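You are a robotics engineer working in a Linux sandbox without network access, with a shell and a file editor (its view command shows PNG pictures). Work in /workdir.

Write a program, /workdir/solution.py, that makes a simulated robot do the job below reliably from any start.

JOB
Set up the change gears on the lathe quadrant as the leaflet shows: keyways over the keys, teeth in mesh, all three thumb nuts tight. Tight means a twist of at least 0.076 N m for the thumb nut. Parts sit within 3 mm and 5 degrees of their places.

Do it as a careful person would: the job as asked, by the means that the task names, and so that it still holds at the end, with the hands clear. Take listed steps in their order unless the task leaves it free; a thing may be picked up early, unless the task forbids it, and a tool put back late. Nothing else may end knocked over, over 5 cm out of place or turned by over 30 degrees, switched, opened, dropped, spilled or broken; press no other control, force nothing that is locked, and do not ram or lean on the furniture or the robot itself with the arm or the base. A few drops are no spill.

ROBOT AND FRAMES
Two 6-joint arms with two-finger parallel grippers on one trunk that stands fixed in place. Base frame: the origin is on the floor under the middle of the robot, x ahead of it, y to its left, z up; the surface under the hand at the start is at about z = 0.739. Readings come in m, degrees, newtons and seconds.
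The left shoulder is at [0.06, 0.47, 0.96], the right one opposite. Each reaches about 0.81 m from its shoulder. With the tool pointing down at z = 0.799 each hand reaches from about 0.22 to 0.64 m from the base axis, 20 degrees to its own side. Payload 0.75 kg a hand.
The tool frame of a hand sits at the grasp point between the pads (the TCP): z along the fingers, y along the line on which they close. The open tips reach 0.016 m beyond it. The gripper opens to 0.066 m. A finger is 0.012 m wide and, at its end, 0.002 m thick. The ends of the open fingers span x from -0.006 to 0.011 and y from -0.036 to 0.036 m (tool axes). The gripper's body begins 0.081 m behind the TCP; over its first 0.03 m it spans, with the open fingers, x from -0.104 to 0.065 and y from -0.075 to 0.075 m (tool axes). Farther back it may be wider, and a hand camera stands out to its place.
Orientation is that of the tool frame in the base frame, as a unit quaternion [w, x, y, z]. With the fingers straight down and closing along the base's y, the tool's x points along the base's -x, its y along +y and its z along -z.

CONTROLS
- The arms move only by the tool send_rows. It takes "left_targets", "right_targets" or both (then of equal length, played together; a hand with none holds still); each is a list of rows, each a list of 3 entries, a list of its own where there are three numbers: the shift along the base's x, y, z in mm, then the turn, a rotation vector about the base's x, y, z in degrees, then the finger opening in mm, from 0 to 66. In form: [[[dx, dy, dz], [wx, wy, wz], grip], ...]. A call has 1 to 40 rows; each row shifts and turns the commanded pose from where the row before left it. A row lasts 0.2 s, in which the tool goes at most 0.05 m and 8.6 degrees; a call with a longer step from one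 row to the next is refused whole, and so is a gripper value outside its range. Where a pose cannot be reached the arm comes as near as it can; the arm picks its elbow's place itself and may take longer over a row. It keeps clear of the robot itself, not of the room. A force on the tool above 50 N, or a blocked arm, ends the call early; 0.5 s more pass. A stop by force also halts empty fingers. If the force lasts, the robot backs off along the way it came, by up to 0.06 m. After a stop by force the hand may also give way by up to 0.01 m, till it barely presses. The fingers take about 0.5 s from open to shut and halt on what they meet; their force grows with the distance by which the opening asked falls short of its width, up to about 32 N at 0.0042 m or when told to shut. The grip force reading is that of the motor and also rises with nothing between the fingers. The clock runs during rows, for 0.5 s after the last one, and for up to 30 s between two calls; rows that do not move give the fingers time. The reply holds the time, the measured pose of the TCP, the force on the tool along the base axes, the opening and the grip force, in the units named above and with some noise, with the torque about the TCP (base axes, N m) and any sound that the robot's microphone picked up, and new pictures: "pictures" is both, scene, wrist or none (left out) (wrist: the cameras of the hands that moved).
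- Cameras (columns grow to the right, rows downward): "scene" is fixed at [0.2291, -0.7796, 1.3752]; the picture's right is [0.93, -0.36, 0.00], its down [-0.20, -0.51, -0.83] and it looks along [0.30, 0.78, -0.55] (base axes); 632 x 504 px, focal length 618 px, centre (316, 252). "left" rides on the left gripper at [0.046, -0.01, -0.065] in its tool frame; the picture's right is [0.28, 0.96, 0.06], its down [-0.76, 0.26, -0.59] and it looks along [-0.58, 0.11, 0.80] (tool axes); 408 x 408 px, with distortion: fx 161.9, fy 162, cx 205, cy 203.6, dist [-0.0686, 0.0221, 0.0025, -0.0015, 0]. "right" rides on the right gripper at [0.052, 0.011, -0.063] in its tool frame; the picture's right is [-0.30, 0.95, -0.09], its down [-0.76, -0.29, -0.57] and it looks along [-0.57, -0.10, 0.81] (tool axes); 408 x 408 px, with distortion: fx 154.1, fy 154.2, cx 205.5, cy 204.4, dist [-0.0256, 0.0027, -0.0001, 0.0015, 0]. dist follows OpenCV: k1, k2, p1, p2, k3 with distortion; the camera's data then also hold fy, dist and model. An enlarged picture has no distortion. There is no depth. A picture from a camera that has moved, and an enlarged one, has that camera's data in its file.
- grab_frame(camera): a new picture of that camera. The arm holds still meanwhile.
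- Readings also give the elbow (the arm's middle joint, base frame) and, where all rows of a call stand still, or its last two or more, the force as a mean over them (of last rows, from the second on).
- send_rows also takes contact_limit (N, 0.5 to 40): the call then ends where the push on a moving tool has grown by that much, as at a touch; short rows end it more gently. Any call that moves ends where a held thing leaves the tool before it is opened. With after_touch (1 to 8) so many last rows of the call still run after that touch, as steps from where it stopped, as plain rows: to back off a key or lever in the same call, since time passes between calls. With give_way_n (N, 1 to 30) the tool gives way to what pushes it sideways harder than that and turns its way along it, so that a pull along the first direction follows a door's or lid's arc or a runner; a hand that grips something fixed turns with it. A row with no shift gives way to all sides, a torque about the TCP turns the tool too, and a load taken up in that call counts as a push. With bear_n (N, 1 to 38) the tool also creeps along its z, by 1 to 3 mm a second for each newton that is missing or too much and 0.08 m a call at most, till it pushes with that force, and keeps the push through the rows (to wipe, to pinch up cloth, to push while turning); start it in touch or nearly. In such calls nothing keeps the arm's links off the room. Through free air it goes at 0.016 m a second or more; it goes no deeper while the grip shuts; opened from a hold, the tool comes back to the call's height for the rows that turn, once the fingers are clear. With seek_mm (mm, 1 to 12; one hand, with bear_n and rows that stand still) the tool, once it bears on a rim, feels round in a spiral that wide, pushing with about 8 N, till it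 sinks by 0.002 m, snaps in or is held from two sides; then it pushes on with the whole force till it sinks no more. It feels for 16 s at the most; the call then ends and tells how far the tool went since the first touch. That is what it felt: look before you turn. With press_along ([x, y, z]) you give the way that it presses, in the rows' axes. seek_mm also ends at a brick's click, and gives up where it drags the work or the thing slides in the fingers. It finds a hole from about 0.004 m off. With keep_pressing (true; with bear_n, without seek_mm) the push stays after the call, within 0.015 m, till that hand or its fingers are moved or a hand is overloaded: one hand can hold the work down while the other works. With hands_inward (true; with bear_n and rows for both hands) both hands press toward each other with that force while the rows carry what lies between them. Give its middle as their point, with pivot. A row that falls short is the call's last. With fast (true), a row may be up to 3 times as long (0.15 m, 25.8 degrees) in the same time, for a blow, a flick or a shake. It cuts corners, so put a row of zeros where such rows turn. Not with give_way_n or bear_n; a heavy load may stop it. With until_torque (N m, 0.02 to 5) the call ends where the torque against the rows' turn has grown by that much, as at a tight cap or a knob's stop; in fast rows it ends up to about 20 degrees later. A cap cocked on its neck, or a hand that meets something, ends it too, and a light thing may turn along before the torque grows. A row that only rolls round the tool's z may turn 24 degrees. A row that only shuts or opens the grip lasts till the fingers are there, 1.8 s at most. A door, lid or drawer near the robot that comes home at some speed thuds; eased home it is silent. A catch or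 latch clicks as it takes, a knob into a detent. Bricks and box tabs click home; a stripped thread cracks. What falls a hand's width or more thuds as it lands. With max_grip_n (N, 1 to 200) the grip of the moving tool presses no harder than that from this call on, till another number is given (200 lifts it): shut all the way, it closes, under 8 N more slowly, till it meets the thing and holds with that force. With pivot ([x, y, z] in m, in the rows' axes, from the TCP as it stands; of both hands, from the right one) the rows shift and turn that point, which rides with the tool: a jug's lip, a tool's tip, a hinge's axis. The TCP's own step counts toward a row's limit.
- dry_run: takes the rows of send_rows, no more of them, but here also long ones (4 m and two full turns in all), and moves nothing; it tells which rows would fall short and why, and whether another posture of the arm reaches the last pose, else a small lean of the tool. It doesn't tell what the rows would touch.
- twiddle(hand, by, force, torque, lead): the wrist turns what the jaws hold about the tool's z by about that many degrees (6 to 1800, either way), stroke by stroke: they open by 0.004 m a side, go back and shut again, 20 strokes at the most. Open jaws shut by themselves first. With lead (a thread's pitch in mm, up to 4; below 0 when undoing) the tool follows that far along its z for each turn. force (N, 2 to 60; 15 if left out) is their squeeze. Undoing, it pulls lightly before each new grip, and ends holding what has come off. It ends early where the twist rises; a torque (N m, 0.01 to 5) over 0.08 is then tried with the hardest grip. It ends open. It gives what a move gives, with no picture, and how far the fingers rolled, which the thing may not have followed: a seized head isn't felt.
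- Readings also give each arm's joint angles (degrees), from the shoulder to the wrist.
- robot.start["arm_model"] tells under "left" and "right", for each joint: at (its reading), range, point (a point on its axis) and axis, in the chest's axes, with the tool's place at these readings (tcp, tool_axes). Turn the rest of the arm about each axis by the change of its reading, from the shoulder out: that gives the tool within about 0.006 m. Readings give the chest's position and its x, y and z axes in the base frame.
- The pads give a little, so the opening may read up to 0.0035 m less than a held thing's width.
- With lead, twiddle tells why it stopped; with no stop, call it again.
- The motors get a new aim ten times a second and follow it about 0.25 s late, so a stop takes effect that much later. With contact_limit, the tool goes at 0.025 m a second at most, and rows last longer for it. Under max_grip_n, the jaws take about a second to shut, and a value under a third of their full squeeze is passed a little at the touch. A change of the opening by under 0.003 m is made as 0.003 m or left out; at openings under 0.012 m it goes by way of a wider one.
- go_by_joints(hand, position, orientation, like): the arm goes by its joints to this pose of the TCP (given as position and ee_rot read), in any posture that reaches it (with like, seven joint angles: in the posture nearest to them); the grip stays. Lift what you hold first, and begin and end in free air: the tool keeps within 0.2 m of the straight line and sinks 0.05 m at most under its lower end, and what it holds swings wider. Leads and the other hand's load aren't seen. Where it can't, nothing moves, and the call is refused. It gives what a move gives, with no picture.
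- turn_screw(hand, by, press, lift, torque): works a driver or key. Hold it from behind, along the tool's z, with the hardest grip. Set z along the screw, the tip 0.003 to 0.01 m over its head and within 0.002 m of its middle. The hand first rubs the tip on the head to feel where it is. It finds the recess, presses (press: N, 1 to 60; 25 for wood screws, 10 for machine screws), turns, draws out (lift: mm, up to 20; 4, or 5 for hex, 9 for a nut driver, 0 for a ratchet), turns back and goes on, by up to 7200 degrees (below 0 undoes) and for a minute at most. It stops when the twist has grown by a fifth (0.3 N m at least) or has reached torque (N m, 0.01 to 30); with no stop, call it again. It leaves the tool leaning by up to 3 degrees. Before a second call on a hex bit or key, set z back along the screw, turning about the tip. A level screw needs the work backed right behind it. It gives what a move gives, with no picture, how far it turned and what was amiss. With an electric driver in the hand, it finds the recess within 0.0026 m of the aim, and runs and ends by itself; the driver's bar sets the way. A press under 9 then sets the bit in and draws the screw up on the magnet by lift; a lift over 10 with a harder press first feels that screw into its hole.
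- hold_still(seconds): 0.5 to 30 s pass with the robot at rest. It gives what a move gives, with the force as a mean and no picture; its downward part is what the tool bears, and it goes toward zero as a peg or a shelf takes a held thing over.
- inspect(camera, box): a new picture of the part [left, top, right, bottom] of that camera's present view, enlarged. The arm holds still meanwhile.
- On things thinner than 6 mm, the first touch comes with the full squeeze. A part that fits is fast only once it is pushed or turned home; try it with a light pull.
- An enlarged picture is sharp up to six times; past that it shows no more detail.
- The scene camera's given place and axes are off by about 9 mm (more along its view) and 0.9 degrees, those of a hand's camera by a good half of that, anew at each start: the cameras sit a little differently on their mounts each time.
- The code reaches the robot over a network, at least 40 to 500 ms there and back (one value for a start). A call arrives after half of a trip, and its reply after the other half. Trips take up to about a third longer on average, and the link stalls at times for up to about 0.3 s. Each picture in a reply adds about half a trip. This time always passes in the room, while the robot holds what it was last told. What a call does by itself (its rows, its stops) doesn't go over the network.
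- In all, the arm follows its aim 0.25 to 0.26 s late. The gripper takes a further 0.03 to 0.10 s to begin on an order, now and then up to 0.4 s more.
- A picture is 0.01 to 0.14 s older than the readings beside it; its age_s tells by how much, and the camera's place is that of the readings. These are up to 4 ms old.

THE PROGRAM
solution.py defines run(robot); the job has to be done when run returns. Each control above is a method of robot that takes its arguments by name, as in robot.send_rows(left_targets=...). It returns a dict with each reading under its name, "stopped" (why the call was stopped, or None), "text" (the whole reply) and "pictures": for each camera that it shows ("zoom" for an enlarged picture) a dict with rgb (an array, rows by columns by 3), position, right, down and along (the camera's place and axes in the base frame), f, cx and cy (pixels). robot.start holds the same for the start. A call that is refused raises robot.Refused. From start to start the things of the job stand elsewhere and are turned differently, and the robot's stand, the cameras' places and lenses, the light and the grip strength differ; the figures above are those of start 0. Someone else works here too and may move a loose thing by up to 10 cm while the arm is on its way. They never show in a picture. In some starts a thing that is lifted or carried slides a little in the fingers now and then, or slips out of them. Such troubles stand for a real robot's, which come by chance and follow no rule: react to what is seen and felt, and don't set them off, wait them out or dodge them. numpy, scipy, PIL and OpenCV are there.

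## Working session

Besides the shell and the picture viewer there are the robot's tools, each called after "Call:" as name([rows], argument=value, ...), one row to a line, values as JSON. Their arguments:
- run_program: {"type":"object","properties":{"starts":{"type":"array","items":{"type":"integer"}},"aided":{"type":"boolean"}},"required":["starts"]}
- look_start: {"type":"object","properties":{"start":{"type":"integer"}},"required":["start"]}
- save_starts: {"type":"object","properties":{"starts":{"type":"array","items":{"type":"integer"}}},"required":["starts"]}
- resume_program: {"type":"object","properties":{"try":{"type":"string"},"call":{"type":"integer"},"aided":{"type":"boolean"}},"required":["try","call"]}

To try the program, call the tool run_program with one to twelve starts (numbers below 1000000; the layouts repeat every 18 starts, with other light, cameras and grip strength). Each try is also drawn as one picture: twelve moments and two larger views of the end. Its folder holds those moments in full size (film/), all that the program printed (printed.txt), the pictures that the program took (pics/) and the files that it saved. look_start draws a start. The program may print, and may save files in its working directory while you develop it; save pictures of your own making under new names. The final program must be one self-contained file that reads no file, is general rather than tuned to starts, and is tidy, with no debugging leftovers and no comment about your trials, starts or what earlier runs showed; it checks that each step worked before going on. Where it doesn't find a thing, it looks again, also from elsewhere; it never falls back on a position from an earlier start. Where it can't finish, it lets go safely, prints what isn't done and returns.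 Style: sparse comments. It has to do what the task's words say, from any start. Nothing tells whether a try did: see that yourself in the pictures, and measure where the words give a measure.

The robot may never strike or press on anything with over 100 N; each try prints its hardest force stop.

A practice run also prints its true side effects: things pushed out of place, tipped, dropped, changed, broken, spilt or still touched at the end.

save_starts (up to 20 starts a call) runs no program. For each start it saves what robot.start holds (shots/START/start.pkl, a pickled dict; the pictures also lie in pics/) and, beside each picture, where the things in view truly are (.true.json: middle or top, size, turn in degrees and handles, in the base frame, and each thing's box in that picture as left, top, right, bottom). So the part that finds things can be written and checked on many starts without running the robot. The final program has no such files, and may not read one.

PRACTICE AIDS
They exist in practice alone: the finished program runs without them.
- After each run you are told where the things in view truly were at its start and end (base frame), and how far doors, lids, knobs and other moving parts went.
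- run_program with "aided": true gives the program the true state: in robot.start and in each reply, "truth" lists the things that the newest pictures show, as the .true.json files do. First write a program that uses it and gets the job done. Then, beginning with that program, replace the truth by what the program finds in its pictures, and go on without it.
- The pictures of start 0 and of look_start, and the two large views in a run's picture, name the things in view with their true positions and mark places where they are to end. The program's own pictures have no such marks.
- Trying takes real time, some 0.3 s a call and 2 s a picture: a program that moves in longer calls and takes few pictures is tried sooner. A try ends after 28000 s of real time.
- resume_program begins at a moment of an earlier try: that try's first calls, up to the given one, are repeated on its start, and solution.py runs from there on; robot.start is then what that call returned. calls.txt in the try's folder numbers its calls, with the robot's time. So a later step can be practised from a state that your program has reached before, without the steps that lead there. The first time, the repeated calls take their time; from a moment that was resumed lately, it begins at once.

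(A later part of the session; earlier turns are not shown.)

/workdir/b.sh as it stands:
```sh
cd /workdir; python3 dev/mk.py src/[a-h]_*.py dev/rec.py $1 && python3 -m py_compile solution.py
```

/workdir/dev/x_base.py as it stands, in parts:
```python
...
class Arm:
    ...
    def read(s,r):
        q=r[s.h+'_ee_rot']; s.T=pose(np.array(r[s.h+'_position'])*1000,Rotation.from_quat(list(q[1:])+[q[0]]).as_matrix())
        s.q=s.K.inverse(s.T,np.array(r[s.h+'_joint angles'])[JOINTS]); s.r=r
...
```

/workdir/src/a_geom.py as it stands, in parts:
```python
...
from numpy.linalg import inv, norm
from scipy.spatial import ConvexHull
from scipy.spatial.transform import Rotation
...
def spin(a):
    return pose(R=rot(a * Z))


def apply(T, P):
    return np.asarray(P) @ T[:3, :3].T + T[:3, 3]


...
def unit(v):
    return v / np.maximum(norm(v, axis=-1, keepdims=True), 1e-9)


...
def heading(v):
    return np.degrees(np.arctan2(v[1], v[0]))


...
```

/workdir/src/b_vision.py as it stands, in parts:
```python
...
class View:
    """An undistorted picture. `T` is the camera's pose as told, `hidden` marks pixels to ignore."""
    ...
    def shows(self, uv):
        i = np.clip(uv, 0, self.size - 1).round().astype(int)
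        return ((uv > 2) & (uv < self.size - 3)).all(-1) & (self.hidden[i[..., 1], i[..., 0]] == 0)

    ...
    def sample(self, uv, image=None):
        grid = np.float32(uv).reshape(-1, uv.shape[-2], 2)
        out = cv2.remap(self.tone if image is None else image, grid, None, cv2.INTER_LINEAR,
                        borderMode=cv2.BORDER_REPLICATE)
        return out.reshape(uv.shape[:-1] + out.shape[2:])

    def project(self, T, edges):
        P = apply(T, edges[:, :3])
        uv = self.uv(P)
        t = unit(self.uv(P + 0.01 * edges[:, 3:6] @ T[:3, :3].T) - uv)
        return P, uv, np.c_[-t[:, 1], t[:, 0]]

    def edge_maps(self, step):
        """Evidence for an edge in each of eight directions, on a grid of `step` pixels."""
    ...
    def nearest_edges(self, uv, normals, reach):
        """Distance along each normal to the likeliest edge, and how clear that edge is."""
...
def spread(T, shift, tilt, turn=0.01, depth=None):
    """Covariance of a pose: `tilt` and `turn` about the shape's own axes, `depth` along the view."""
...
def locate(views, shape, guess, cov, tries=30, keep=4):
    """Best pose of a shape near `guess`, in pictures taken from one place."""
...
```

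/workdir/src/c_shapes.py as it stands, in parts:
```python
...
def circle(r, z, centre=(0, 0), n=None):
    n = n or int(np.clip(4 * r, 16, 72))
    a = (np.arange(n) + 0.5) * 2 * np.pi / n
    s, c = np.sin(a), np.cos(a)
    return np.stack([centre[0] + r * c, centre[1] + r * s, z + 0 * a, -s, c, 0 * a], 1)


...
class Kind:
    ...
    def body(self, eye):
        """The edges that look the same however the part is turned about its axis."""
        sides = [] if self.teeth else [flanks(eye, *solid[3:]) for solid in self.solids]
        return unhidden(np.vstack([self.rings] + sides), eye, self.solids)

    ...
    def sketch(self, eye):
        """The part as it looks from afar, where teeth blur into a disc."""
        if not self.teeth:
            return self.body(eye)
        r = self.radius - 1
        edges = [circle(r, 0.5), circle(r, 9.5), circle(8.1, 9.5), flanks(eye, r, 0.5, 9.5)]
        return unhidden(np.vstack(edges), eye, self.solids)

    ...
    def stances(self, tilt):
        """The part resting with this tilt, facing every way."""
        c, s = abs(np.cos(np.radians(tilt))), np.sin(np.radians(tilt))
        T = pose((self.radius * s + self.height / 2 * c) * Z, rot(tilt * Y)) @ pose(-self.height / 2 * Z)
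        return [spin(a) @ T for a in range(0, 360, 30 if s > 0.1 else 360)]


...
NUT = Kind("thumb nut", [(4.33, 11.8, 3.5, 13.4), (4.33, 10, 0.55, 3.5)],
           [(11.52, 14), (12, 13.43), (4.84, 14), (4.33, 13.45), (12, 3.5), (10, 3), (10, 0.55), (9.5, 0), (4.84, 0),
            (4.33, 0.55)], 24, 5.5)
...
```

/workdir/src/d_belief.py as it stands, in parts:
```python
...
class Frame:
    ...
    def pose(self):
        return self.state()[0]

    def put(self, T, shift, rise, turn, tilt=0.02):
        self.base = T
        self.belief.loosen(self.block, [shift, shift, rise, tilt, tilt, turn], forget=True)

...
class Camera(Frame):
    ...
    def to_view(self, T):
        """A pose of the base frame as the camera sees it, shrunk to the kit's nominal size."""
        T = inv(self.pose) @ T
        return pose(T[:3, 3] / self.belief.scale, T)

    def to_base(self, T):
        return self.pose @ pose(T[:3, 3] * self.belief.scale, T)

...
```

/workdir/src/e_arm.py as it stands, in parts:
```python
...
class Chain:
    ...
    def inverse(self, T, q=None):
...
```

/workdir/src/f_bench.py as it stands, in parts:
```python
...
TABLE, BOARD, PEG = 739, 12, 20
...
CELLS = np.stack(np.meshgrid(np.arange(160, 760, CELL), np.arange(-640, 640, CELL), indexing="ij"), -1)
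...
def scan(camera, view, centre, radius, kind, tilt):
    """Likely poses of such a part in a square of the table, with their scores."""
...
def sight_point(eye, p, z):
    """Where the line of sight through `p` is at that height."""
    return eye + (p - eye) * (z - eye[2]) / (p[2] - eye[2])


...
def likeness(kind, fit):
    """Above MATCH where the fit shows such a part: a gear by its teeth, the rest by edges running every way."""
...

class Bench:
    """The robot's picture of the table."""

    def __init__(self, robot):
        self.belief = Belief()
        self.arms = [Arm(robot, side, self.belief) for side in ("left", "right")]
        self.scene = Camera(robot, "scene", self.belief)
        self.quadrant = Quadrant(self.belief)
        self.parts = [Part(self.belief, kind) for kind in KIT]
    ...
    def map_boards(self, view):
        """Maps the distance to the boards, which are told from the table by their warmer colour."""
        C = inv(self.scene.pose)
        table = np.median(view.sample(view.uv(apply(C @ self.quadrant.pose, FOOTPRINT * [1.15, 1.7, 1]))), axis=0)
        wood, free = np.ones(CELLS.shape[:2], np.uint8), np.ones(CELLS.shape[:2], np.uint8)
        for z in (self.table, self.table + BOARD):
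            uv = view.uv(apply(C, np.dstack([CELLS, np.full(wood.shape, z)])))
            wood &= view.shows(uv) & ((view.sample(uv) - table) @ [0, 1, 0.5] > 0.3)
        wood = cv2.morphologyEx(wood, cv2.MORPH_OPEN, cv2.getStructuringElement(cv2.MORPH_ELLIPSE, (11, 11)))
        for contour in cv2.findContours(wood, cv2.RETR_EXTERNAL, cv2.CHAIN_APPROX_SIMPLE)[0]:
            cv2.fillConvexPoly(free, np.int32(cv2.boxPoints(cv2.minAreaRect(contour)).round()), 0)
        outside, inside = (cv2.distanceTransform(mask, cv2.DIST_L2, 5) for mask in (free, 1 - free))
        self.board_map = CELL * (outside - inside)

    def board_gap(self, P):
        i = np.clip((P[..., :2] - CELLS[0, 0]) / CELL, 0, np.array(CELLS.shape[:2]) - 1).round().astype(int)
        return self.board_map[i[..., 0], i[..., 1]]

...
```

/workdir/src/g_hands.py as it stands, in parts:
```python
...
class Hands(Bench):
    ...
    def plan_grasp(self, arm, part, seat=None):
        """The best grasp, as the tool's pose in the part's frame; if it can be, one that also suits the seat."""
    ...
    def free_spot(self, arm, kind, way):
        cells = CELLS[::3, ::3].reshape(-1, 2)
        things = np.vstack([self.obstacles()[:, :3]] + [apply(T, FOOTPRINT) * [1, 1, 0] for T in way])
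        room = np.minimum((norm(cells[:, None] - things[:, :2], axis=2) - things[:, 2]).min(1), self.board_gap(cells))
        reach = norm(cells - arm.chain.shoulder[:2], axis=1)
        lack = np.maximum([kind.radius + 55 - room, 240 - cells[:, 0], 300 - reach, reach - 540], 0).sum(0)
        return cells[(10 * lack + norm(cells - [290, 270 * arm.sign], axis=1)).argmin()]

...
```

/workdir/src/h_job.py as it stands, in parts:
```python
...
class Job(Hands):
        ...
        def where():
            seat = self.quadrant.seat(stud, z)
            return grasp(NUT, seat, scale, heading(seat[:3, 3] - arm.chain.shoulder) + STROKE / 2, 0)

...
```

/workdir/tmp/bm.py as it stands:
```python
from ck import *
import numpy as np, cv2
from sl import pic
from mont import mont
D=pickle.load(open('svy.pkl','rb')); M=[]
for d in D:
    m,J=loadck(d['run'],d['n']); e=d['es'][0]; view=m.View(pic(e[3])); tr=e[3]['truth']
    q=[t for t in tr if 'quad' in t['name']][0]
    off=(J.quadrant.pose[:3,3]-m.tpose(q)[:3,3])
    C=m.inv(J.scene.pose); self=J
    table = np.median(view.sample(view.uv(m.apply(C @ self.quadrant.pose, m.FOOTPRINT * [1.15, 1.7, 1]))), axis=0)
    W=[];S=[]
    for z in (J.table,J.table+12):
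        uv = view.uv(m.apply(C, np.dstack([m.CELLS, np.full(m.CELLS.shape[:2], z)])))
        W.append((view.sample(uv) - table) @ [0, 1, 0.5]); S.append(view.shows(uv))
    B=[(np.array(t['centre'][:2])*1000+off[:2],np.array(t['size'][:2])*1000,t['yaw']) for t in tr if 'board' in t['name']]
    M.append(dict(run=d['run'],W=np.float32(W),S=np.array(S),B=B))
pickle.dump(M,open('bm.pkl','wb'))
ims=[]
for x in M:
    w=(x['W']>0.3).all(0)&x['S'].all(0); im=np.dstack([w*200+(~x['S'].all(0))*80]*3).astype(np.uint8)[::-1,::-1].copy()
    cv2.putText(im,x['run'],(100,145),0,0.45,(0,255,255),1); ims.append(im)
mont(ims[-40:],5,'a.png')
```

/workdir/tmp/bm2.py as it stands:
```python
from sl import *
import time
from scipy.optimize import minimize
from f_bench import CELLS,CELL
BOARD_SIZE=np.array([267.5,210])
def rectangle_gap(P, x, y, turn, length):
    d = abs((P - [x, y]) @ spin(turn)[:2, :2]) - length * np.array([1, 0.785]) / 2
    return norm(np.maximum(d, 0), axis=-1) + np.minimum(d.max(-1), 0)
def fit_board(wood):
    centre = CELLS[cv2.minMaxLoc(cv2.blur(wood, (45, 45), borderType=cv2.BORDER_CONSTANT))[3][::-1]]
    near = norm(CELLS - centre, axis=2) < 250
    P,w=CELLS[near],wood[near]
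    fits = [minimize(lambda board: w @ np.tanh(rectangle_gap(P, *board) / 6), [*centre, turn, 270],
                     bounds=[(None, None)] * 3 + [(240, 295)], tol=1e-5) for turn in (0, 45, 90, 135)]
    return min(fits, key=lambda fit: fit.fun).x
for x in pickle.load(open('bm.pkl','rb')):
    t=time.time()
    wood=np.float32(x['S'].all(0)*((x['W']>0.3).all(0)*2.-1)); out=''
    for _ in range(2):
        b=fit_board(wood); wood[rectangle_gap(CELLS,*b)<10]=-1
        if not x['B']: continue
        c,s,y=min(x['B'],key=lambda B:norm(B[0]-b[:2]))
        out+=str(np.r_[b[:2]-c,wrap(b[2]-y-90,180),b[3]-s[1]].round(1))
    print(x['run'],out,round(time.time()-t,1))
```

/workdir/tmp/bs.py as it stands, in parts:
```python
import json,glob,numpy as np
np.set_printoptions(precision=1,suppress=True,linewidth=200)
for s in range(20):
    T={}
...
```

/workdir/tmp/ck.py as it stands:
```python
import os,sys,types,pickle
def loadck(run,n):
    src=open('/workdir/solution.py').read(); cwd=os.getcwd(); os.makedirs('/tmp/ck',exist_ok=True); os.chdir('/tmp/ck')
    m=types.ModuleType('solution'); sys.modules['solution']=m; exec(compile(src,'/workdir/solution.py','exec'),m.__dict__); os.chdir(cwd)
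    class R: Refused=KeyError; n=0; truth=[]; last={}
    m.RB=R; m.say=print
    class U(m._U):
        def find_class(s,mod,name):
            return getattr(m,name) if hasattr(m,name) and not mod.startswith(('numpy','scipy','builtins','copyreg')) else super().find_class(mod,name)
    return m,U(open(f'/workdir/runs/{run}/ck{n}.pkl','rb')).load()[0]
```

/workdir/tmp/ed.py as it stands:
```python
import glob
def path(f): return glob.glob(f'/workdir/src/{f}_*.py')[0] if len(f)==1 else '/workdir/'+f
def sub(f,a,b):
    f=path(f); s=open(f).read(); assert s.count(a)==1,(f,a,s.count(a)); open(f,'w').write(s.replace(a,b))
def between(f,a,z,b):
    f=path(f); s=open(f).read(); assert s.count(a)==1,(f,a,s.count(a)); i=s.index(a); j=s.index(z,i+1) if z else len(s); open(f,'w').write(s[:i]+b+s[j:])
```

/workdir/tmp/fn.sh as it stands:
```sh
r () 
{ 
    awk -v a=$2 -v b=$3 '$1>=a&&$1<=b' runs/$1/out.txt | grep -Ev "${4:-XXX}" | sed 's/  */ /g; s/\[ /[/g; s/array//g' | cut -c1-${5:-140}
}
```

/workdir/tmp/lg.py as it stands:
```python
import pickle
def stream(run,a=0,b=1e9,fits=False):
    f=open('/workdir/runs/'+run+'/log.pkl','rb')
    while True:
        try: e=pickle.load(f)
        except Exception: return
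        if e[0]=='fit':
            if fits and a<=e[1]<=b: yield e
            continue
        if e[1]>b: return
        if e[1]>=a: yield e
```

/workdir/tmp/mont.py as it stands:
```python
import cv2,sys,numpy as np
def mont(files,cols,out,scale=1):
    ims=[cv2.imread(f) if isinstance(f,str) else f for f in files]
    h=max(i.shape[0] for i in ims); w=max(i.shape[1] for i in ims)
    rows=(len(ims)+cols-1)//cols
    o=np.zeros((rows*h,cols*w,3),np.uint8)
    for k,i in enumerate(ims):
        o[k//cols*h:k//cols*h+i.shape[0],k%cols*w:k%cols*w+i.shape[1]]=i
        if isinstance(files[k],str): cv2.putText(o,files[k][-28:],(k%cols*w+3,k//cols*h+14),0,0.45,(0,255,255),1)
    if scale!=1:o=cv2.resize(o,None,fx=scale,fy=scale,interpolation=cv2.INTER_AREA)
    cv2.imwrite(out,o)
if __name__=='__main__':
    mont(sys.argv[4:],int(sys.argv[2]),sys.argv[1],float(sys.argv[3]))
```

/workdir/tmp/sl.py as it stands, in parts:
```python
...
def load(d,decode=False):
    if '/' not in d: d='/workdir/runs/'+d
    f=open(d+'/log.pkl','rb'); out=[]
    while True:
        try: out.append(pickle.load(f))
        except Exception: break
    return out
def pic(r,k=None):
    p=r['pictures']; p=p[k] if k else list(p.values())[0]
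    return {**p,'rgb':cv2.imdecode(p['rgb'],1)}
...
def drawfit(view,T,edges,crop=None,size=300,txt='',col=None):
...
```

```bash
cd /workdir/tmp && python3 - <<'E'
import re
s=open('bm.py').read()
s=s.replace("for t in tr if 'board' in t['name']]","for t in BT(int(d['run'].split('start')[1])%18) if 'board' in t['name']]")
s=s.replace("D=pickle","import json,glob\ndef BT(l): return [t for k in (l,l+18) for f in glob.glob(f'/workdir/shots/{k}/pics/*.true.json') for t in json.load(open(f))['things']]\nD=pickle",1)
open('bm.py','w').write(s)
E
python3 bm.py; python3 bm2.py | sed 's/  */ /g' | paste - - | cut -c1-200
```

```text
038_start0 [ 3.5 -1.4 -0.8 -3.9][-4.2 2.5 -0.8 -3.1] 1.8	038_start1 [-0.1 5.7 0.3 -5. ][-0.5 -4.7 0.3 -3.7] 1.3
038_start12 [ 1.8 2.3 -0.9 1.5][-2.1 -2.8 0.1 -0.1] 1.5	038_start3 [-1.6 2.1 0.5 -0.1][ 2.1 -2.5 -0.1 1.5] 1.8
038_start7 [-1.9 -0. -0.1 -1.6][ 0.4 -1. 0.1 -0.7] 1.8	039_start0 [ 3.6 -0.7 -0.6 -4.1][-4.3 2.5 -0.8 -3.1] 1.6
039_start1 [ 0.2 5.6 0.5 -4.7][-0.7 -4.4 0.5 -3.3] 1.6	039_start12 [-2.2 -2.9 0.1 0.1][ 1.7 2.2 -0.8 1.5] 1.5
039_start3 [-1.4 1.8 0.5 -0.1][ 2.1 -2.4 -0.1 1. ] 1.7	039_start7 [-1.8 0.1 -0.2 -1.9][ 0.3 -1. 0.1 -0.6] 1.5
041_start0 [ 3.5 -1. -0.6 -4.3][-4.1 2.9 -0.8 -3.7] 1.6	041_start1 [-0.1 0.9 0.4 -0.9][-0.6 -0.5 0.5 0.6] 1.7
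041_start10 [ 0.5 0.3 -0. -4.1][-1.1 -0.6 -0.1 -2.8] 1.5	041_start12 [-2.4 -3. 0.1 0.7][ 1.5 2.2 -0.8 1.8] 1.7
041_start14 [-0.5 0.3 -0.1 -3.6][ 1.1 -1.7 -0.1 -2.7] 1.6	041_start2 [-24.4 563.5 -22.1 -1.1][-2.3 -0.8 -1. -2.9] 1.3
041_start3 [-1.6 2. 0.6 -0. ][ 2.1 -2.5 -0.1 1.6] 1.5	041_start4 [-2.9 -0.7 0.9 -4.2][ 3.1 1.2 0.8 -3.2] 1.8
041_start5 [ 1.5 0.5 -0.2 -3.8][-0.5 -1.3 0.1 -1.7] 1.5	041_start7 [-1.7 0.3 -0.2 -1.8][ 0.3 -1. 0.1 -0.8] 1.3
041_start8 [ 2.1 -0.8 0. -3.1][-1.4 1. -0.1 -1.9] 1.6	043_start11 [-0.1 -0.2 -0.6 -3. ][ 0.2 1.2 -0.6 -3.7] 1.3
043_start15 [-2.6 -1.7 -0.2 -1.6][ 2.1 1.8 0.6 -3.6] 1.4	043_start18 [ 3.3 1.4 -0.1 -2.3][ 19.3 8.9 4.7 -41. ] 1.3
043_start19 [-0. 2.3 0.6 0.1][ 2.1 -1.2 0.4 -1.1] 1.5	043_start20 [-23.4 564.5 -22.3 -1.2][-3.2 -1. -1.3 -3.1] 1.7
043_start21 [-2.6 -0.7 0.8 -1.3][ 1.7 1. -0.1 -3.1] 1.8	043_start22 [ 5.2 -1.7 0.7 -6. ][-3.6 0.7 1. -2.9] 1.3
043_start23 [ 0.1 -0.8 -0.6 -2.9][ 0.4 -0. -0.2 -0.4] 1.5	043_start6 [ 2.3 -1.8 0.3 0.2][-0.7 -1.1 0.2 -0.3] 1.3
044_start24 [ 3. -2.7 0.1 -1. ][-2. 0.9 -0.1 -0.4] 1.5	044_start25 [-2. 0.4 -0.1 -0.9][ 1. -1.8 -0.1 -1.4] 1.5
044_start26 [ 1.5 -1.1 -0. -3. ][-1.1 1.3 -0.3 -2. ] 1.3	044_start27 [ 2.6 -0. 0.5 -1.7][-3.1 0.6 0.3 0.3] 1.5
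044_start28 [ 0.3 1.3 0.1 -2.3][-1.3 -0.3 -0.1 -1.3] 1.4	044_start29 [ 0.1 1.3 -0.4 -2.9][-0.7 -0.6 -0.3 -3. ] 1.2
044_start31 [ 0.7 1.4 -0.4 -0.8][-0.2 -1.6 0.2 -1.5] 1.2	044_start32 [ 0.8 0.4 -0.2 -0.7][ 0.2 1. -0. -1.4] 1.4
044_start33 [-3.3 -0.2 -0. -4. ][ 2.4 -0.2 0.7 -3.5] 1.3	044_start34 [-0.5 2. -0.2 -2.3][ 0.7 -0.5 -0.4 -2.3] 1.5
044_start35 [ 2.6 0.5 0.7 -0.2][-0.4 0.6 0.1 -0.4] 1.6	045_start26 [ 1.6 -1.2 -0. -3.2][-1. 1.4 -0.3 -2.1] 1.5
045_start27 [ 2.5 -0.2 0.5 -1.5][-3.1 0.9 0.3 0.5] 1.5	045_start29 [-0. 1. -0.4 -2.8][-0.4 -0.3 -0.4 -2.7] 1.5
045_start36 [ 2.4 1.6 -0.7 -2.3][-3.4 0.6 -0.6 -1.6] 1.9	045_start37 [ 0.3 -1.4 0.6 1.9][-0.6 -0. 0.5 0.6] 1.6
045_start38 [-23.9 563.5 -22.3 -0.7][-3.2 -0.8 -1.2 -1.4] 1.1	045_start40 [-1.7 -0.2 0.6 -2.9][ 1.3 -0.3 0.6 0.1] 1.6
045_start41 [ 1.1 -0.1 -0.1 -0.4][-0.2 1. 0.1 0.4] 1.6	045_start45 [ 2. 2.8 0.8 -4.3][-3.6 -0.7 0.2 -2.3] 1.5
045_start48 [-1.5 -2.1 -0.5 -1.6][ 1.1 1.9 -0.7 0.7] 1.5	045_start52 [-1.5 1.3 -0.5 -2.6][ 1.8 -0.4 -0.6 -2.5] 1.6
```

```bash
cd /workdir/tmp && cat > e1.py <<'E'
from ed import *
sub('a','from scipy.spatial import ConvexHull','from scipy.optimize import minimize\nfrom scipy.spatial import ConvexHull')
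sub('f','''class Bench:''','''def rectangle_gap(P, x, y, turn, length):
    """Distance from the outline of a board, below zero inside it."""
    d = abs((P - [x, y]) @ spin(turn)[:2, :2]) - length * np.array([1, 0.785]) / 2
    return norm(np.maximum(d, 0), axis=-1) + np.minimum(d.max(-1), 0)


def fit_board(wood):
    """The rectangle that takes in the most cells of wood (1) and the fewest of table (-1)."""
    centre = CELLS[cv2.minMaxLoc(cv2.blur(wood, (45, 45), borderType=cv2.BORDER_CONSTANT))[3][::-1]]
    near = norm(CELLS - centre, axis=2) < 250
    fits = [minimize(lambda board: wood[near] @ np.tanh(rectangle_gap(CELLS[near], *board) / 6), [*centre, turn, 270],
                     bounds=[(None, None)] * 3 + [(240, 295)], tol=1e-5) for turn in (0, 45, 90, 135)]
    return min(fits, key=lambda fit: fit.fun).x


class Bench:''')
between('f','        wood, free = np.ones(CELLS','    def board_gap','''        uv = view.uv(apply(C, [np.insert(CELLS * 1.0, 2, self.table + z, 2) for z in (0, BOARD)]))
        wood = view.shows(uv).all(0) * np.sign(((view.sample(uv) - table) @ [0, 1, 0.5]).min(0) - 0.3)
        first = rectangle_gap(CELLS, *fit_board(wood))
        self.board_map = np.minimum(first, rectangle_gap(CELLS, *fit_board(np.where(first < 10, -1, wood)))) - 1

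''')
E
python3 e1.py; cd ..; sh b.sh; cd tmp; cat > t48b.py <<'E'
from ck import *
from lg import *
import numpy as np, cv2, time
from sl import pic, drawfit
from mont import mont
m,J=loadck('045_start48',126)
old=m.slide
def slide(view, T, edges, reach, step):
    maps = view.edge_maps(step)
    _, uv, normals = view.project(T, edges)
    bins = np.round(np.arctan2(normals[:, 1], normals[:, 0]) * 8 / np.pi).astype(int) % 8
    cells = {tuple(cell) for cell in np.c_[np.round(uv / step).astype(int) - reach, bins].tolist()}
    n = 2 * reach + 1
    total = np.zeros((8, n, n), np.float32); cnt=np.zeros(8,np.float32)
    for x, y, k in cells:
        cnt[k]+=1
        x0, y0, x1, y1 = max(x, 0), max(y, 0), min(x + n, maps.shape[2]), min(y + n, maps.shape[1])
        if x0 < x1 and y0 < y1:
            total[k, y0 - y:y1 - y, x0 - x:x1 - x] += maps[k, y0:y1, x0:x1]
    W=np.float32(np.cos((np.arange(8)[:,None]-np.arange(8))*np.pi/8)**2)
    S=(W/(W@cnt+1e-6)[:,None]@total.reshape(8,-1)).min(0).reshape(n,n)
    return MIX*S+(1-MIX)*total.sum(0)/cnt.sum()
true=np.array([436,-348,747])
ims=[]
for e in stream('045_start48',48,480):
    if e[0]!='inspect': continue
    v=m.View(pic(e[3])); cam=J.scene if e[2]['camera']=='scene' else J.arms[e[2]['camera']=='right'].camera
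    if cam.arm: v.q=cam.arm.q=cam.arm.chain.inverse(v.T@m.inv(cam.base))
    P=m.apply(m.inv(cam.pose),true); uv=v.uv(P); r=v.f*15/P[2]
    if P[2]<50 or (uv<r).any() or (uv>v.size-r).any(): continue
    out=f"{e[1]} {cam.name} r{r:.0f}"
    for MIX in (0,.5,1):
        m.slide=slide
        if r<35:
            F=m.scan(cam,v,np.r_[450,-340,J.table+12],56,m.NUT,80)
            d=[np.linalg.norm(v.uv(m.apply(m.inv(cam.pose)@T,7*m.Z))-uv)/r*15 for s,T in F]
            out+=f" | true {max([s for (s,T),x in zip(F,d) if x<6],default=0):.2f} false {max([s for (s,T),x in zip(F,d) if x>12],default=0):.2f}"
        else:
            spot=m.sight_point(cam.pose[:3,3],true+[3,0,0],J.table+20)-8*m.Z; best=[]
            for tilt in (0,30,60,90,180):
                for s,T in m.scan(cam,v,spot,12,m.NUT,tilt)[:1+(tilt==90)]:
                    T=cam.to_view(T); cov=m.spread(T,1.5,10 if tilt%180 else 1,4,12)
                    fit=m.locate([v],m.NUT.body,T,cov,20,2); best.append((m.likeness(m.NUT,fit),fit))
            s,fit=max(best,key=lambda b:b[0]); out+=f" | {s:.2f} {fit.score:.2f} {cam.to_base(fit.T)[:3,2].round(1)}"
            if MIX==1: ims.append(drawfit(v,fit.T,m.NUT.body(m.inv(fit.T)[:3,3]),1.5,300,f'{e[1]} {s:.2f}'))
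    print(out)
mont(ims[:10],5,'a.png')
E
python3 t48b.py
```

```text
51 scene r21 | true 0.21 false 0.31 | true 0.21 false 0.26 | true 0.19 false 0.24
52 scene r19 | true 0.23 false 0.27 | true 0.22 false 0.26 | true 0.21 false 0.24
56 scene r22 | true 0.21 false 0.29 | true 0.19 false 0.26 | true 0.19 false 0.24
69 scene r46 | 0.40 0.39 [ 1.  -0.   0.1] | 0.40 0.40 [-1.  -0.1 -0.1] | 0.39 0.41 [-1.  -0.1 -0.1]
72 scene r46 | 0.37 0.39 [ 1.  -0.   0.1] | 0.39 0.39 [-1.  -0.1 -0.1] | 0.39 0.39 [-1.  -0.1 -0.1]
75 scene r46 | 0.36 0.35 [1.  0.1 0.1] | 0.36 0.35 [ 1.  -0.   0.1] | 0.36 0.35 [ 1.  -0.   0.1]
79 scene r46 | 0.35 0.40 [ 1.  -0.   0.1] | 0.39 0.39 [-1.  -0.1 -0.1] | 0.39 0.39 [-1.  -0.1 -0.1]
91 scene r46 | 0.37 0.39 [ 1.  -0.   0.1] | 0.39 0.39 [-1.  -0.1 -0.1] | 0.39 0.39 [-1.  -0.1 -0.1]
98 scene r46 | 0.37 0.38 [ 1.  -0.   0.1] | 0.39 0.39 [-1.  -0.1 -0.1] | 0.39 0.39 [-1.  -0.1 -0.1]
109 scene r46 | 0.35 0.38 [ 1.  -0.   0.1] | 0.39 0.39 [-1.  -0.1 -0.1] | 0.39 0.39 [-1.  -0.1 -0.1]
131 scene r20 | true 0.22 false 0.30 | true 0.22 false 0.21 | true 0.22 false 0.21
136 scene r21 | true 0.21 false 0.31 | true 0.21 false 0.26 | true 0.19 false 0.25
137 scene r19 | true 0.22 false 0.27 | true 0.22 false 0.26 | true 0.21 false 0.24
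141 scene r22 | true 0.21 false 0.29 | true 0.20 false 0.26 | true 0.19 false 0.25
146 scene r46 | 0.34 0.36 [ 1.  -0.   0.1] | 0.40 0.41 [-1.  -0.1 -0.1] | 0.40 0.41 [-1.  -0.1 -0.1]
150 scene r46 | 0.36 0.39 [ 1.  -0.   0.1] | 0.40 0.41 [-1.  -0.1 -0.1] | 0.40 0.41 [-1.  -0.1 -0.1]
157 right r23 | true 0.26 false 0.31 | true 0.25 false 0.31 | true 0.24 false 0.31
159 right r32 | true 0.25 false 0.30 | true 0.24 false 0.28 | true 0.23 false 0.26
162 right r56 | 0.34 0.34 [-1.  0. -0.] | 0.34 0.35 [-1.  0. -0.] | 0.35 0.39 [-1.  0.  0.]
164 right r60 | 0.31 0.40 [-1.  0.  0.] | 0.34 0.34 [-1.  0. -0.] | 0.38 0.40 [-1.  0.  0.]
168 right r61 | 0.36 0.43 [-1.  0.  0.] | 0.36 0.38 [-1. -0. -0.] | 0.34 0.34 [-1.  -0.1 -0.1]
172 right r22 | true 0.22 false 0.29 | true 0.24 false 0.27 | true 0.23 false 0.25
174 right r31 | true 0.23 false 0.30 | true 0.22 false 0.28 | true 0.20 false 0.25
175 right r56 | 0.38 0.41 [-1.  0. -0.] | 0.38 0.41 [-1.  0. -0.] | 0.38 0.41 [-1.  0. -0.]
181 right r61 | 0.37 0.40 [-1.  0. -0.] | 0.37 0.40 [-1.  0. -0.] | 0.37 0.40 [-1.  0. -0.]
183 right r59 | 0.37 0.42 [-1.  0.  0.] | 0.37 0.42 [-1.  0.  0.] | 0.37 0.42 [-1.  0.  0.]
233 right r20 | true 0.28 false 0.28 | true 0.26 false 0.26 | true 0.24 false 0.25
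281 right r22 | true 0.27 false 0.24 | true 0.25 false 0.19 | true 0.26 false 0.15
480 left r7 | true 0.00 false 0.23 | true 0.00 false 0.19 | true 0.00 false 0.17
```

View /workdir/tmp/a.png

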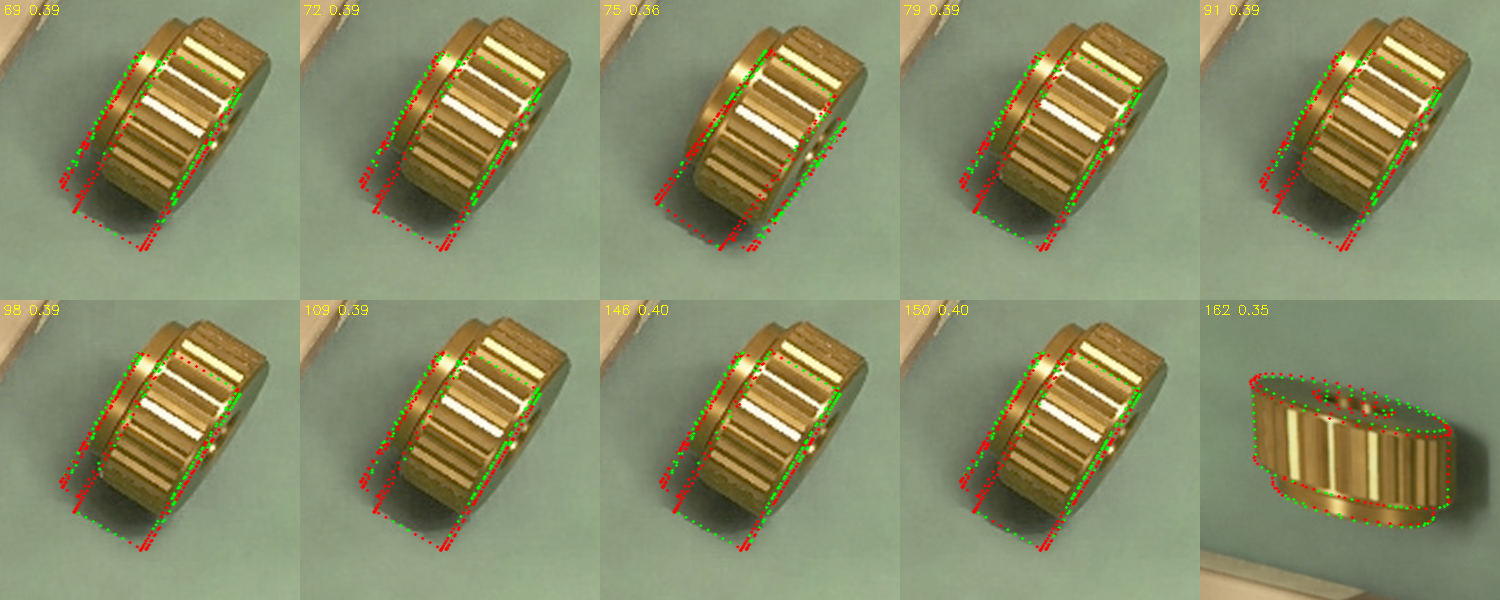

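```bash
cd /workdir/tmp && cat > t48c.py <<'E'
from ck import *
from lg import *
import numpy as np, cv2, time
from sl import pic, drawfit
from mont import mont
m,J=loadck('045_start48',126)
def ribs(eye):
    ring=np.vstack([m.circle(11.8,z,n=40) for z in (5.5,8.5,11.5)])
    ring[:,3:]=m.Z
    return ring[ring[:,:2]@m.unit(eye)[:2]>0.5*11.8]
def bonus(fit):
    v=fit.views[0]; E=ribs(m.inv(fit.T)[:3,3])
    if not len(E): return 0
    _,uv,n=v.project(fit.T,E)
    return v.nearest_edges(uv,n,max(0.9*v.f/np.linalg.norm(fit.T[:3,3]),2))[1].sum()/40
true=np.array([436,-348,747])
ims=[]
for e in stream('045_start48',48,480):
    if e[0]!='inspect': continue
    v=m.View(pic(e[3])); cam=J.scene if e[2]['camera']=='scene' else J.arms[e[2]['camera']=='right'].camera
    if cam.arm: v.q=cam.arm.q=cam.arm.chain.inverse(v.T@m.inv(cam.base))
    P=m.apply(m.inv(cam.pose),true); uv=v.uv(P); r=v.f*15/P[2]
    if P[2]<50 or (uv<r).any() or (uv>v.size-r).any(): continue
    out=f"{e[1]} {cam.name} r{r:.0f}"
    for MIX in (0,1):
        m.NUT.sketch=(lambda eye:np.vstack([m.NUT.body(eye),ribs(eye)])) if MIX else m.NUT.body
        if r<35:
            F=m.scan(cam,v,np.r_[450,-340,J.table+12],56,m.NUT,80)
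            d=[np.linalg.norm(v.uv(m.apply(m.inv(cam.pose)@T,7*m.Z))-uv)/r*15 for s,T in F]
            out+=f" | true {max([s for (s,T),x in zip(F,d) if x<6],default=0):.2f} false {max([(round(s,2),T[:2,3].round().tolist()) for (s,T),x in zip(F,d) if x>12],default=0)}"
        else:
            spot=m.sight_point(cam.pose[:3,3],true+[3,0,0],J.table+20)-8*m.Z; best=[]
            for tilt in (0,30,60,90,180):
                for s,T in m.scan(cam,v,spot,12,m.NUT,tilt)[:1+(tilt==90)]:
                    T=cam.to_view(T); cov=m.spread(T,1.5,10 if tilt%180 else 1,4,12)
                    fit=m.locate([v],m.NUT.body,T,cov,20,2); best.append((m.likeness(m.NUT,fit)+.15*bonus(fit),fit))
            s,fit=max(best,key=lambda b:b[0]); out+=f" | {s:.2f} {fit.score:.2f} b{bonus(fit):.2f} {cam.to_base(fit.T)[:3,2].round(1)}"
            if MIX==1: ims.append(drawfit(v,fit.T,m.NUT.sketch(m.inv(fit.T)[:3,3]),1.5,300,f'{e[1]} {s:.2f}'))
    print(out)
mont(ims[3:13],5,'a.png')
E
python3 t48c.py
```

```text
51 scene r21 | true 0.21 false (0.31, [443.0, -345.0]) | true 0.25 false (0.26, [444.0, -344.0])
52 scene r19 | true 0.23 false (0.27, [513.0, -357.0]) | true 0.25 false (0.23, [513.0, -357.0])
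56 scene r22 | true 0.21 false (0.29, [443.0, -342.0]) | true 0.24 false (0.25, [443.0, -343.0])
69 scene r46 | 0.53 0.39 b0.86 [ 1.  -0.   0.1] | 0.53 0.39 b0.86 [ 1.  -0.   0.1]
72 scene r46 | 0.50 0.39 b0.86 [ 1.  -0.   0.1] | 0.50 0.39 b0.86 [ 1.  -0.   0.1]
75 scene r46 | 0.46 0.35 b0.68 [1.  0.1 0.1] | 0.46 0.35 b0.68 [1.  0.1 0.1]
79 scene r46 | 0.48 0.40 b0.87 [ 1.  -0.   0.1] | 0.48 0.40 b0.87 [ 1.  -0.   0.1]
91 scene r46 | 0.49 0.39 b0.85 [ 1.  -0.   0.1] | 0.49 0.39 b0.85 [ 1.  -0.   0.1]
98 scene r46 | 0.49 0.38 b0.86 [ 1.  -0.   0.1] | 0.49 0.38 b0.86 [ 1.  -0.   0.1]
109 scene r46 | 0.48 0.38 b0.85 [ 1.  -0.   0.1] | 0.48 0.38 b0.85 [ 1.  -0.   0.1]
131 scene r20 | true 0.22 false (0.3, [444.0, -344.0]) | true 0.24 false (0.27, [444.0, -344.0])
136 scene r21 | true 0.21 false (0.31, [443.0, -345.0]) | true 0.25 false (0.26, [444.0, -344.0])
137 scene r19 | true 0.22 false (0.27, [513.0, -357.0]) | true 0.25 false (0.24, [513.0, -357.0])
141 scene r22 | true 0.21 false (0.29, [443.0, -342.0]) | true 0.23 false (0.26, [443.0, -343.0])
146 scene r46 | 0.47 0.42 b0.91 [-1.  0. -0.] | 0.47 0.42 b0.91 [-1.  0. -0.]
150 scene r46 | 0.49 0.39 b0.86 [ 1.  -0.   0.1] | 0.49 0.39 b0.86 [ 1.  -0.   0.1]
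157 right r23 | true 0.26 false (0.31, [520.0, -353.0]) | true 0.27 false (0.26, [520.0, -353.0])
159 right r32 | true 0.25 false (0.3, [470.0, -283.0]) | true 0.25 false (0.25, [468.0, -283.0])
162 right r56 | 0.47 0.34 b0.89 [-1.  0. -0.] | 0.47 0.34 b0.89 [-1.  0. -0.]
164 right r60 | 0.43 0.40 b0.83 [-1.  0.  0.] | 0.43 0.40 b0.83 [-1.  0.  0.]
168 right r61 | 0.49 0.43 b0.85 [-1.  0.  0.] | 0.49 0.43 b0.86 [-1.  0.  0.]
172 right r22 | true 0.22 false (0.29, [520.0, -349.0]) | true 0.25 false (0.24, [520.0, -349.0])
174 right r31 | true 0.23 false (0.3, [520.0, -349.0]) | true 0.22 false (0.26, [520.0, -349.0])
175 right r56 | 0.51 0.41 b0.89 [-1.  0. -0.] | 0.51 0.41 b0.89 [-1.  0. -0.]
181 right r61 | 0.50 0.40 b0.90 [-1.  0. -0.] | 0.50 0.40 b0.90 [-1.  0. -0.]
183 right r59 | 0.51 0.42 b0.89 [-1.  0.  0.] | 0.51 0.42 b0.89 [-1.  0.  0.]
233 right r20 | true 0.28 false (0.28, [456.0, -283.0]) | true 0.26 false (0.28, [457.0, -284.0])
281 right r22 | true 0.27 false (0.24, [431.0, -320.0]) | true 0.22 false (0.21, [431.0, -320.0])
480 left r7 | true 0.00 false (0.23, [435.0, -431.0]) | true 0.00 false (0.19, [418.0, -381.0])
```

View /workdir/tmp/a.png

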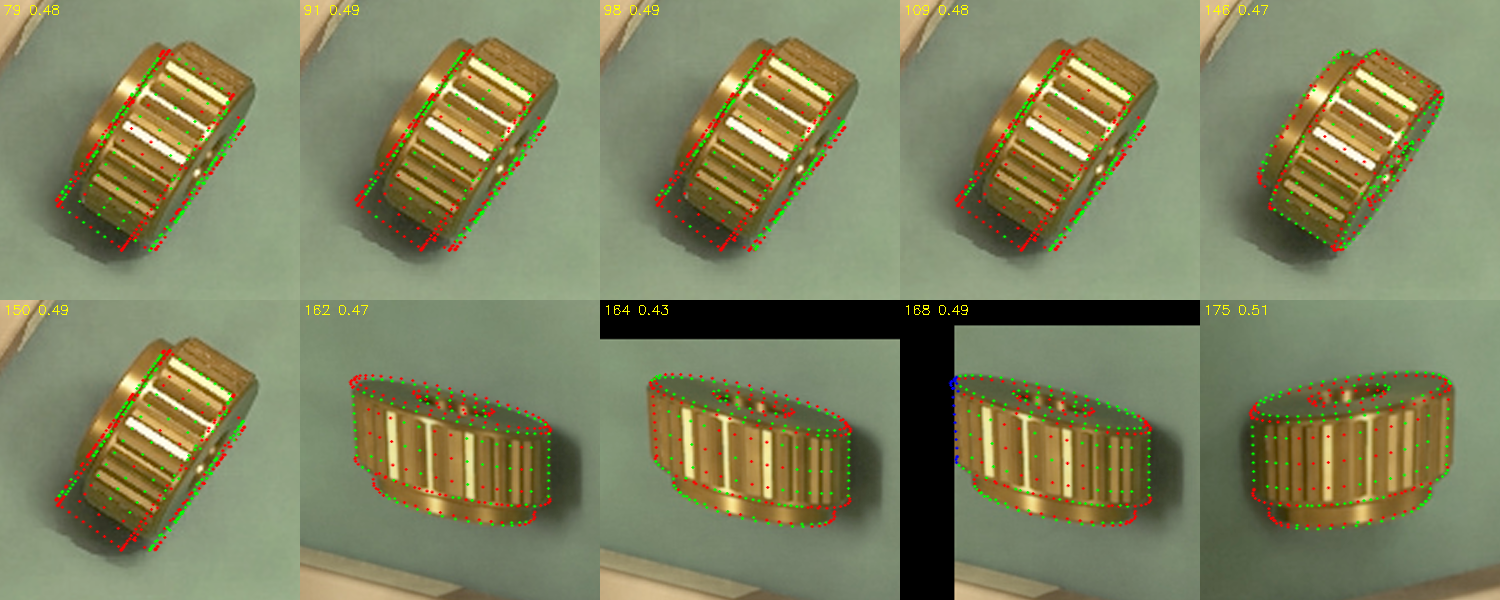

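```bash
cd /workdir/tmp && cat > t39.py <<'E'
from ck import *
import numpy as np
m,J=loadck('045_start39',834)
J.pegs=[]
arm=J.arms[1]; part=[p for p in J.parts if p.kind is m.NUT and p.place=='table'][0]
got=[]
m.trace=lambda *a: got.append(a)
print(J.free_spot(arm,m.NUT,()))
for kind in (m.NUT,m.BUSH):
  part.kind=kind
  for spot in ((290,-270),(330,-270),(400,-250),(450,-350),(550,-250)):
    out=f'{kind.name} {spot} out {m.heading(np.r_[spot,0]-arm.chain.shoulder):.0f}: '
    J.board_map[:]=100
    for h in range(0,360,30):
        h0=m.heading(np.r_[spot,0]-arm.chain.shoulder)
        T=m.pose(np.r_[spot,J.table])@m.spin(h+h0)@kind.stances(90 if kind is m.NUT else 98)[0]
        part.put(T,1,1,1)
        try: J.plan_grasp(arm,part); out+=f'{h}:{got[-1][3]:.0f}/{got[-1][4][0][0]} '
        except m.Setback: out+=f'{h}:-- '
    print(out)
E
python3 t39.py
```

```text
[ 292 -268]
thumb nut (290, -270) out 41: 0:56/35 30:56/35 60:56/35 90:76/15 120:79/20 150:80/0 180:80/0 210:80/0 240:69/40 270:55/45 300:56/35 330:56/35 
thumb nut (330, -270) out 37: 0:56/35 30:56/35 60:56/35 90:55/45 120:54/45 150:80/0 180:80/0 210:80/0 240:54/45 270:55/45 300:56/35 330:56/35 
thumb nut (400, -250) out 33: 0:56/35 30:56/35 60:56/45 90:55/45 120:54/45 150:57/40 180:69/45 210:57/40 240:54/45 270:55/45 300:56/45 330:56/35 
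thumb nut (450, -350) out 17: 0:56/35 30:56/35 60:56/45 90:55/45 120:54/45 150:57/40 180:67/45 210:57/40 240:54/45 270:55/45 300:56/45 330:56/35 
thumb nut (550, -250) out 24: 0:78/5 30:77/5 60:74/10 90:56/45 120:54/45 150:54/45 180:71/20 210:54/45 240:54/45 270:56/45 300:74/10 330:77/5 
bush (290, -270) out 41: 0:64/35 30:64/35 60:64/35 90:81/0 120:81/0 150:80/0 180:80/0 210:80/0 240:78/40 270:63/45 300:64/35 330:64/35 
bush (330, -270) out 37: 0:64/35 30:64/35 60:64/35 90:63/45 120:62/45 150:80/0 180:80/0 210:80/0 240:62/45 270:63/45 300:64/35 330:64/35 
bush (400, -250) out 33: 0:64/35 30:64/35 60:64/45 90:63/45 120:62/45 150:65/40 180:77/45 210:65/40 240:62/45 270:63/45 300:64/45 330:64/35 
bush (450, -350) out 17: 0:64/35 30:64/35 60:64/45 90:63/45 120:62/45 150:65/40 180:75/45 210:65/40 240:62/45 270:63/45 300:64/45 330:64/35 
bush (550, -250) out 24: 0:80/0 30:80/0 60:81/0 90:64/45 120:62/45 150:62/45 180:79/20 210:62/45 240:62/45 270:64/45 300:81/0 330:80/0 
```

```bash
cd /workdir && . tmp/fn.sh; r 045_start40 780 1198 "PEG|flip|lower|close_in|look|measure|hold|plan" 170 | grep -v "rolled.*False" ; grep -h "rolled" runs/04[45]_start*/out.txt | awk '$4<42.6{print $4,$6,$8,$10}' | paste - - - - - - | head -40
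```

```text
825 rolled A 41.29 107.32 -0.18 20.80 True F-0 q-97 nut 295,44 786 y38 t0
826 pull 0.15 0.24 20.80 F0 q-97 nut 295,45 786 y37 t0
839 SETBACK the fingers missed the nut on stud A
845 EXAMINE thumb nut A [-0.3 -0.5 41.8 -0.2 0. 0.6] F0 q-100 nut 303,42 786 y38 t0
864 rolled A 41.34 142.54 -0.25 21.00 True F-1 q-106 nut 305,41 786 y41 t0
865 pull 0.12 0.05 21.00 F1 q-106 nut 305,41 786 y39 t0
866 pull 0.12 0.22 21.00 F-0 q-107 nut 305,41 786 y38 t0
867 pull 0.12 0.25 21.00 F-0 q-109 nut 305,41 786 y37 t0
871 SETBACK the nut is not seen on stud A
878 EXAMINE thumb nut A [-0.2 -0.6 41.4 -0.3 0.3 0.6] F0 q-109 nut 305,41 786 y37 t0
896 rolled A 41.03 142.47 -0.17 21.00 True F-0 q-118 nut 304,42 786 y44 t0
897 pull 0.12 0.14 21.00 F-0 q-118 nut 304,42 786 y42 t0
898 pull 0.12 0.10 21.00 F-0 q-118 nut 304,42 786 y39 t0
899 pull 0.12 0.19 21.00 F0 q-119 nut 305,41 786 y37 t0
900 pull 0.12 0.19 21.00 F1 q-122 nut 305,41 786 y37 t0
915 pull 0.12 0.26 20.80 F3 q-123 nut 305,41 786 y37 t0
918 CK 13 mount thumb nut B 39.9
932 clasp 21.00 22.13
947 thread thumb nut B 0 48.74 47.60 F4 q-123 nut 296,0 792 y4 t8
955 EXAMINE thumb nut B [0.4 0.1 47.9 0.1 -0.3 -0.9] F0 q-123 nut 295,-2 792 y-117 t0
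1047 rolled B 41.45 83.41 -0.18 20.60 True F0 q-125 nut 296,3 786 y-110 t0
1048 pull 0.11 0.22 20.60 F1 q-125 nut 296,3 786 y-112 t0
1049 pull 0.11 0.32 20.60 F3 q-128 nut 296,3 786 y-112 t0
1064 pull 0.11 0.10 20.60 F-1 q-129 nut 296,3 786 y-112 t0
1065 pull 0.11 0.21 20.60 F-0 q-131 nut 296,3 786 y-112 t0
1066 pull 0.11 0.26 20.60 F-0 q-134 nut 297,3 786 y-112 t0
1069 CK 14 mount thumb nut C 39.9
1085 clasp 20.80 22.14
1099 thread thumb nut C 0 47.16 47.60 F11 q-134 nut 255,-10 792 y179 t0
1107 EXAMINE thumb nut C [0.4 0. 47.3 0. -0.2 -2.7] F0 q-134 nut 256,-11 792 y60 t0
1178 rolled C 41.41 80.11 -0.13 20.80 True F1 q-140 nut 248,-29 786 y-158 t0
1179 pull 0.11 0.17 20.80 F2 q-140 nut 248,-29 786 y-160 t0
1180 pull 0.11 0.18 20.80 F1 q-143 nut 249,-29 786 y-159 t0
1195 pull 0.11 0.26 21.00 F6 q-145 nut 249,-29 786 y-159 t0
1198 CK 15 put_back
41.83 -0.14 True q-76	41.86 -0.19 True q-75	41.18 -0.16 True q-75	42.44 0.17 False q-78	41.31 -0.18 True q-78	41.60 -0.16 True q-60
41.79 -0.10 True q-61	42.11 0.10 False q-64	41.19 -0.11 True q-111	40.53 -0.13 True q-112	42.09 -0.18 True q-122	41.51 -0.20 True q-122
41.83 -0.19 True q-123	40.89 -0.15 True q-123	42.59 0.12 False q-74	41.69 -0.16 True q-74	42.43 0.07 False q-74	41.39 -0.23 True q-74
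42.12 0.14 False q-75	41.14 -0.13 True q-75	42.54 0.10 False q-84	41.62 -0.22 True q-84	42.14 0.11 False q-83	41.33 -0.24 True q-83
41.86 0.09 False q-84	41.08 -0.19 True q-84	41.58 -0.18 True q-83	41.62 -0.17 True q-82	42.00 0.07 False q-83	41.19 -0.22 True q-83
42.52 0.08 False q-81	41.64 -0.19 True q-81	41.90 0.07 False q-80	40.88 -0.10 True q-80	41.83 0.13 False q-80	41.12 -0.16 True q-80
42.56 0.09 False q-108	41.50 -0.17 True q-108	42.01 0.09 False q-108	40.87 -0.19 True q-108	42.14 0.02 False q-108	41.12 -0.17 True q-108
42.48 0.09 False q-99	41.31 -0.14 True q-101	42.04 0.14 False q-99	40.99 -0.17 True q-99	41.72 0.07 False q-100	40.79 -0.17 True q-100
40.57 -0.16 True q-105	42.10 0.09 False q-53	41.09 -0.20 True q-53	42.27 0.18 False q-53	41.17 -0.25 True q-53	41.45 0.20 False q-56
40.72 -0.21 True q-56	42.43 0.10 False q-82	41.49 -0.20 True q-82	42.28 0.12 False q-82	41.38 -0.18 True q-82	41.51 -0.08 True q-82
42.42 -0.24 True q-121	41.82 0.11 False q-123	40.80 -0.12 True q-124	41.87 -0.18 True q-123	42.04 0.19 False q-60	41.23 -0.17 True q-60
42.08 -0.14 True q-60	41.65 0.19 False q-60	40.75 -0.23 True q-60	42.05 0.11 False q-76	41.04 -0.18 True q-76	41.92 0.16 False q-76
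41.12 -0.21 True q-76	41.26 0.15 False q-77	40.55 -0.16 True q-81	42.35 0.13 False q-83	41.40 -0.17 True q-83	42.18 0.13 False q-82
41.20 -0.18 True q-82	41.85 0.13 False q-82	40.76 -0.21 True q-82	41.96 0.24 False q-89	41.01 -0.24 True q-89	42.12 0.18 False q-95
41.29 -0.18 True q-97	41.34 -0.25 True q-106	41.03 -0.17 True q-118	41.94 0.10 False q-123	41.45 -0.18 True q-125	42.52 0.08 False q-131
41.41 -0.13 True q-140	42.29 0.16 False q-97	41.31 -0.25 True q-99	42.18 0.11 False q-103	41.02 -0.21 True q-106	41.92 0.16 False q-109
40.82 -0.15 True q-110	42.59 0.08 False q-118	41.60 -0.15 True q-118	42.05 0.09 False q-121	41.09 -0.12 True q-121	41.75 -0.14 True q-121
42.54 0.17 False q-82	41.50 -0.20 True q-82	42.31 0.11 False q-81	41.37 -0.21 True q-81	41.76 -0.24 True q-101	42.13 0.09 False q-102
41.10 -0.16 True q-102	42.07 0.07 False q-102	40.98 -0.19 True q-102			
```

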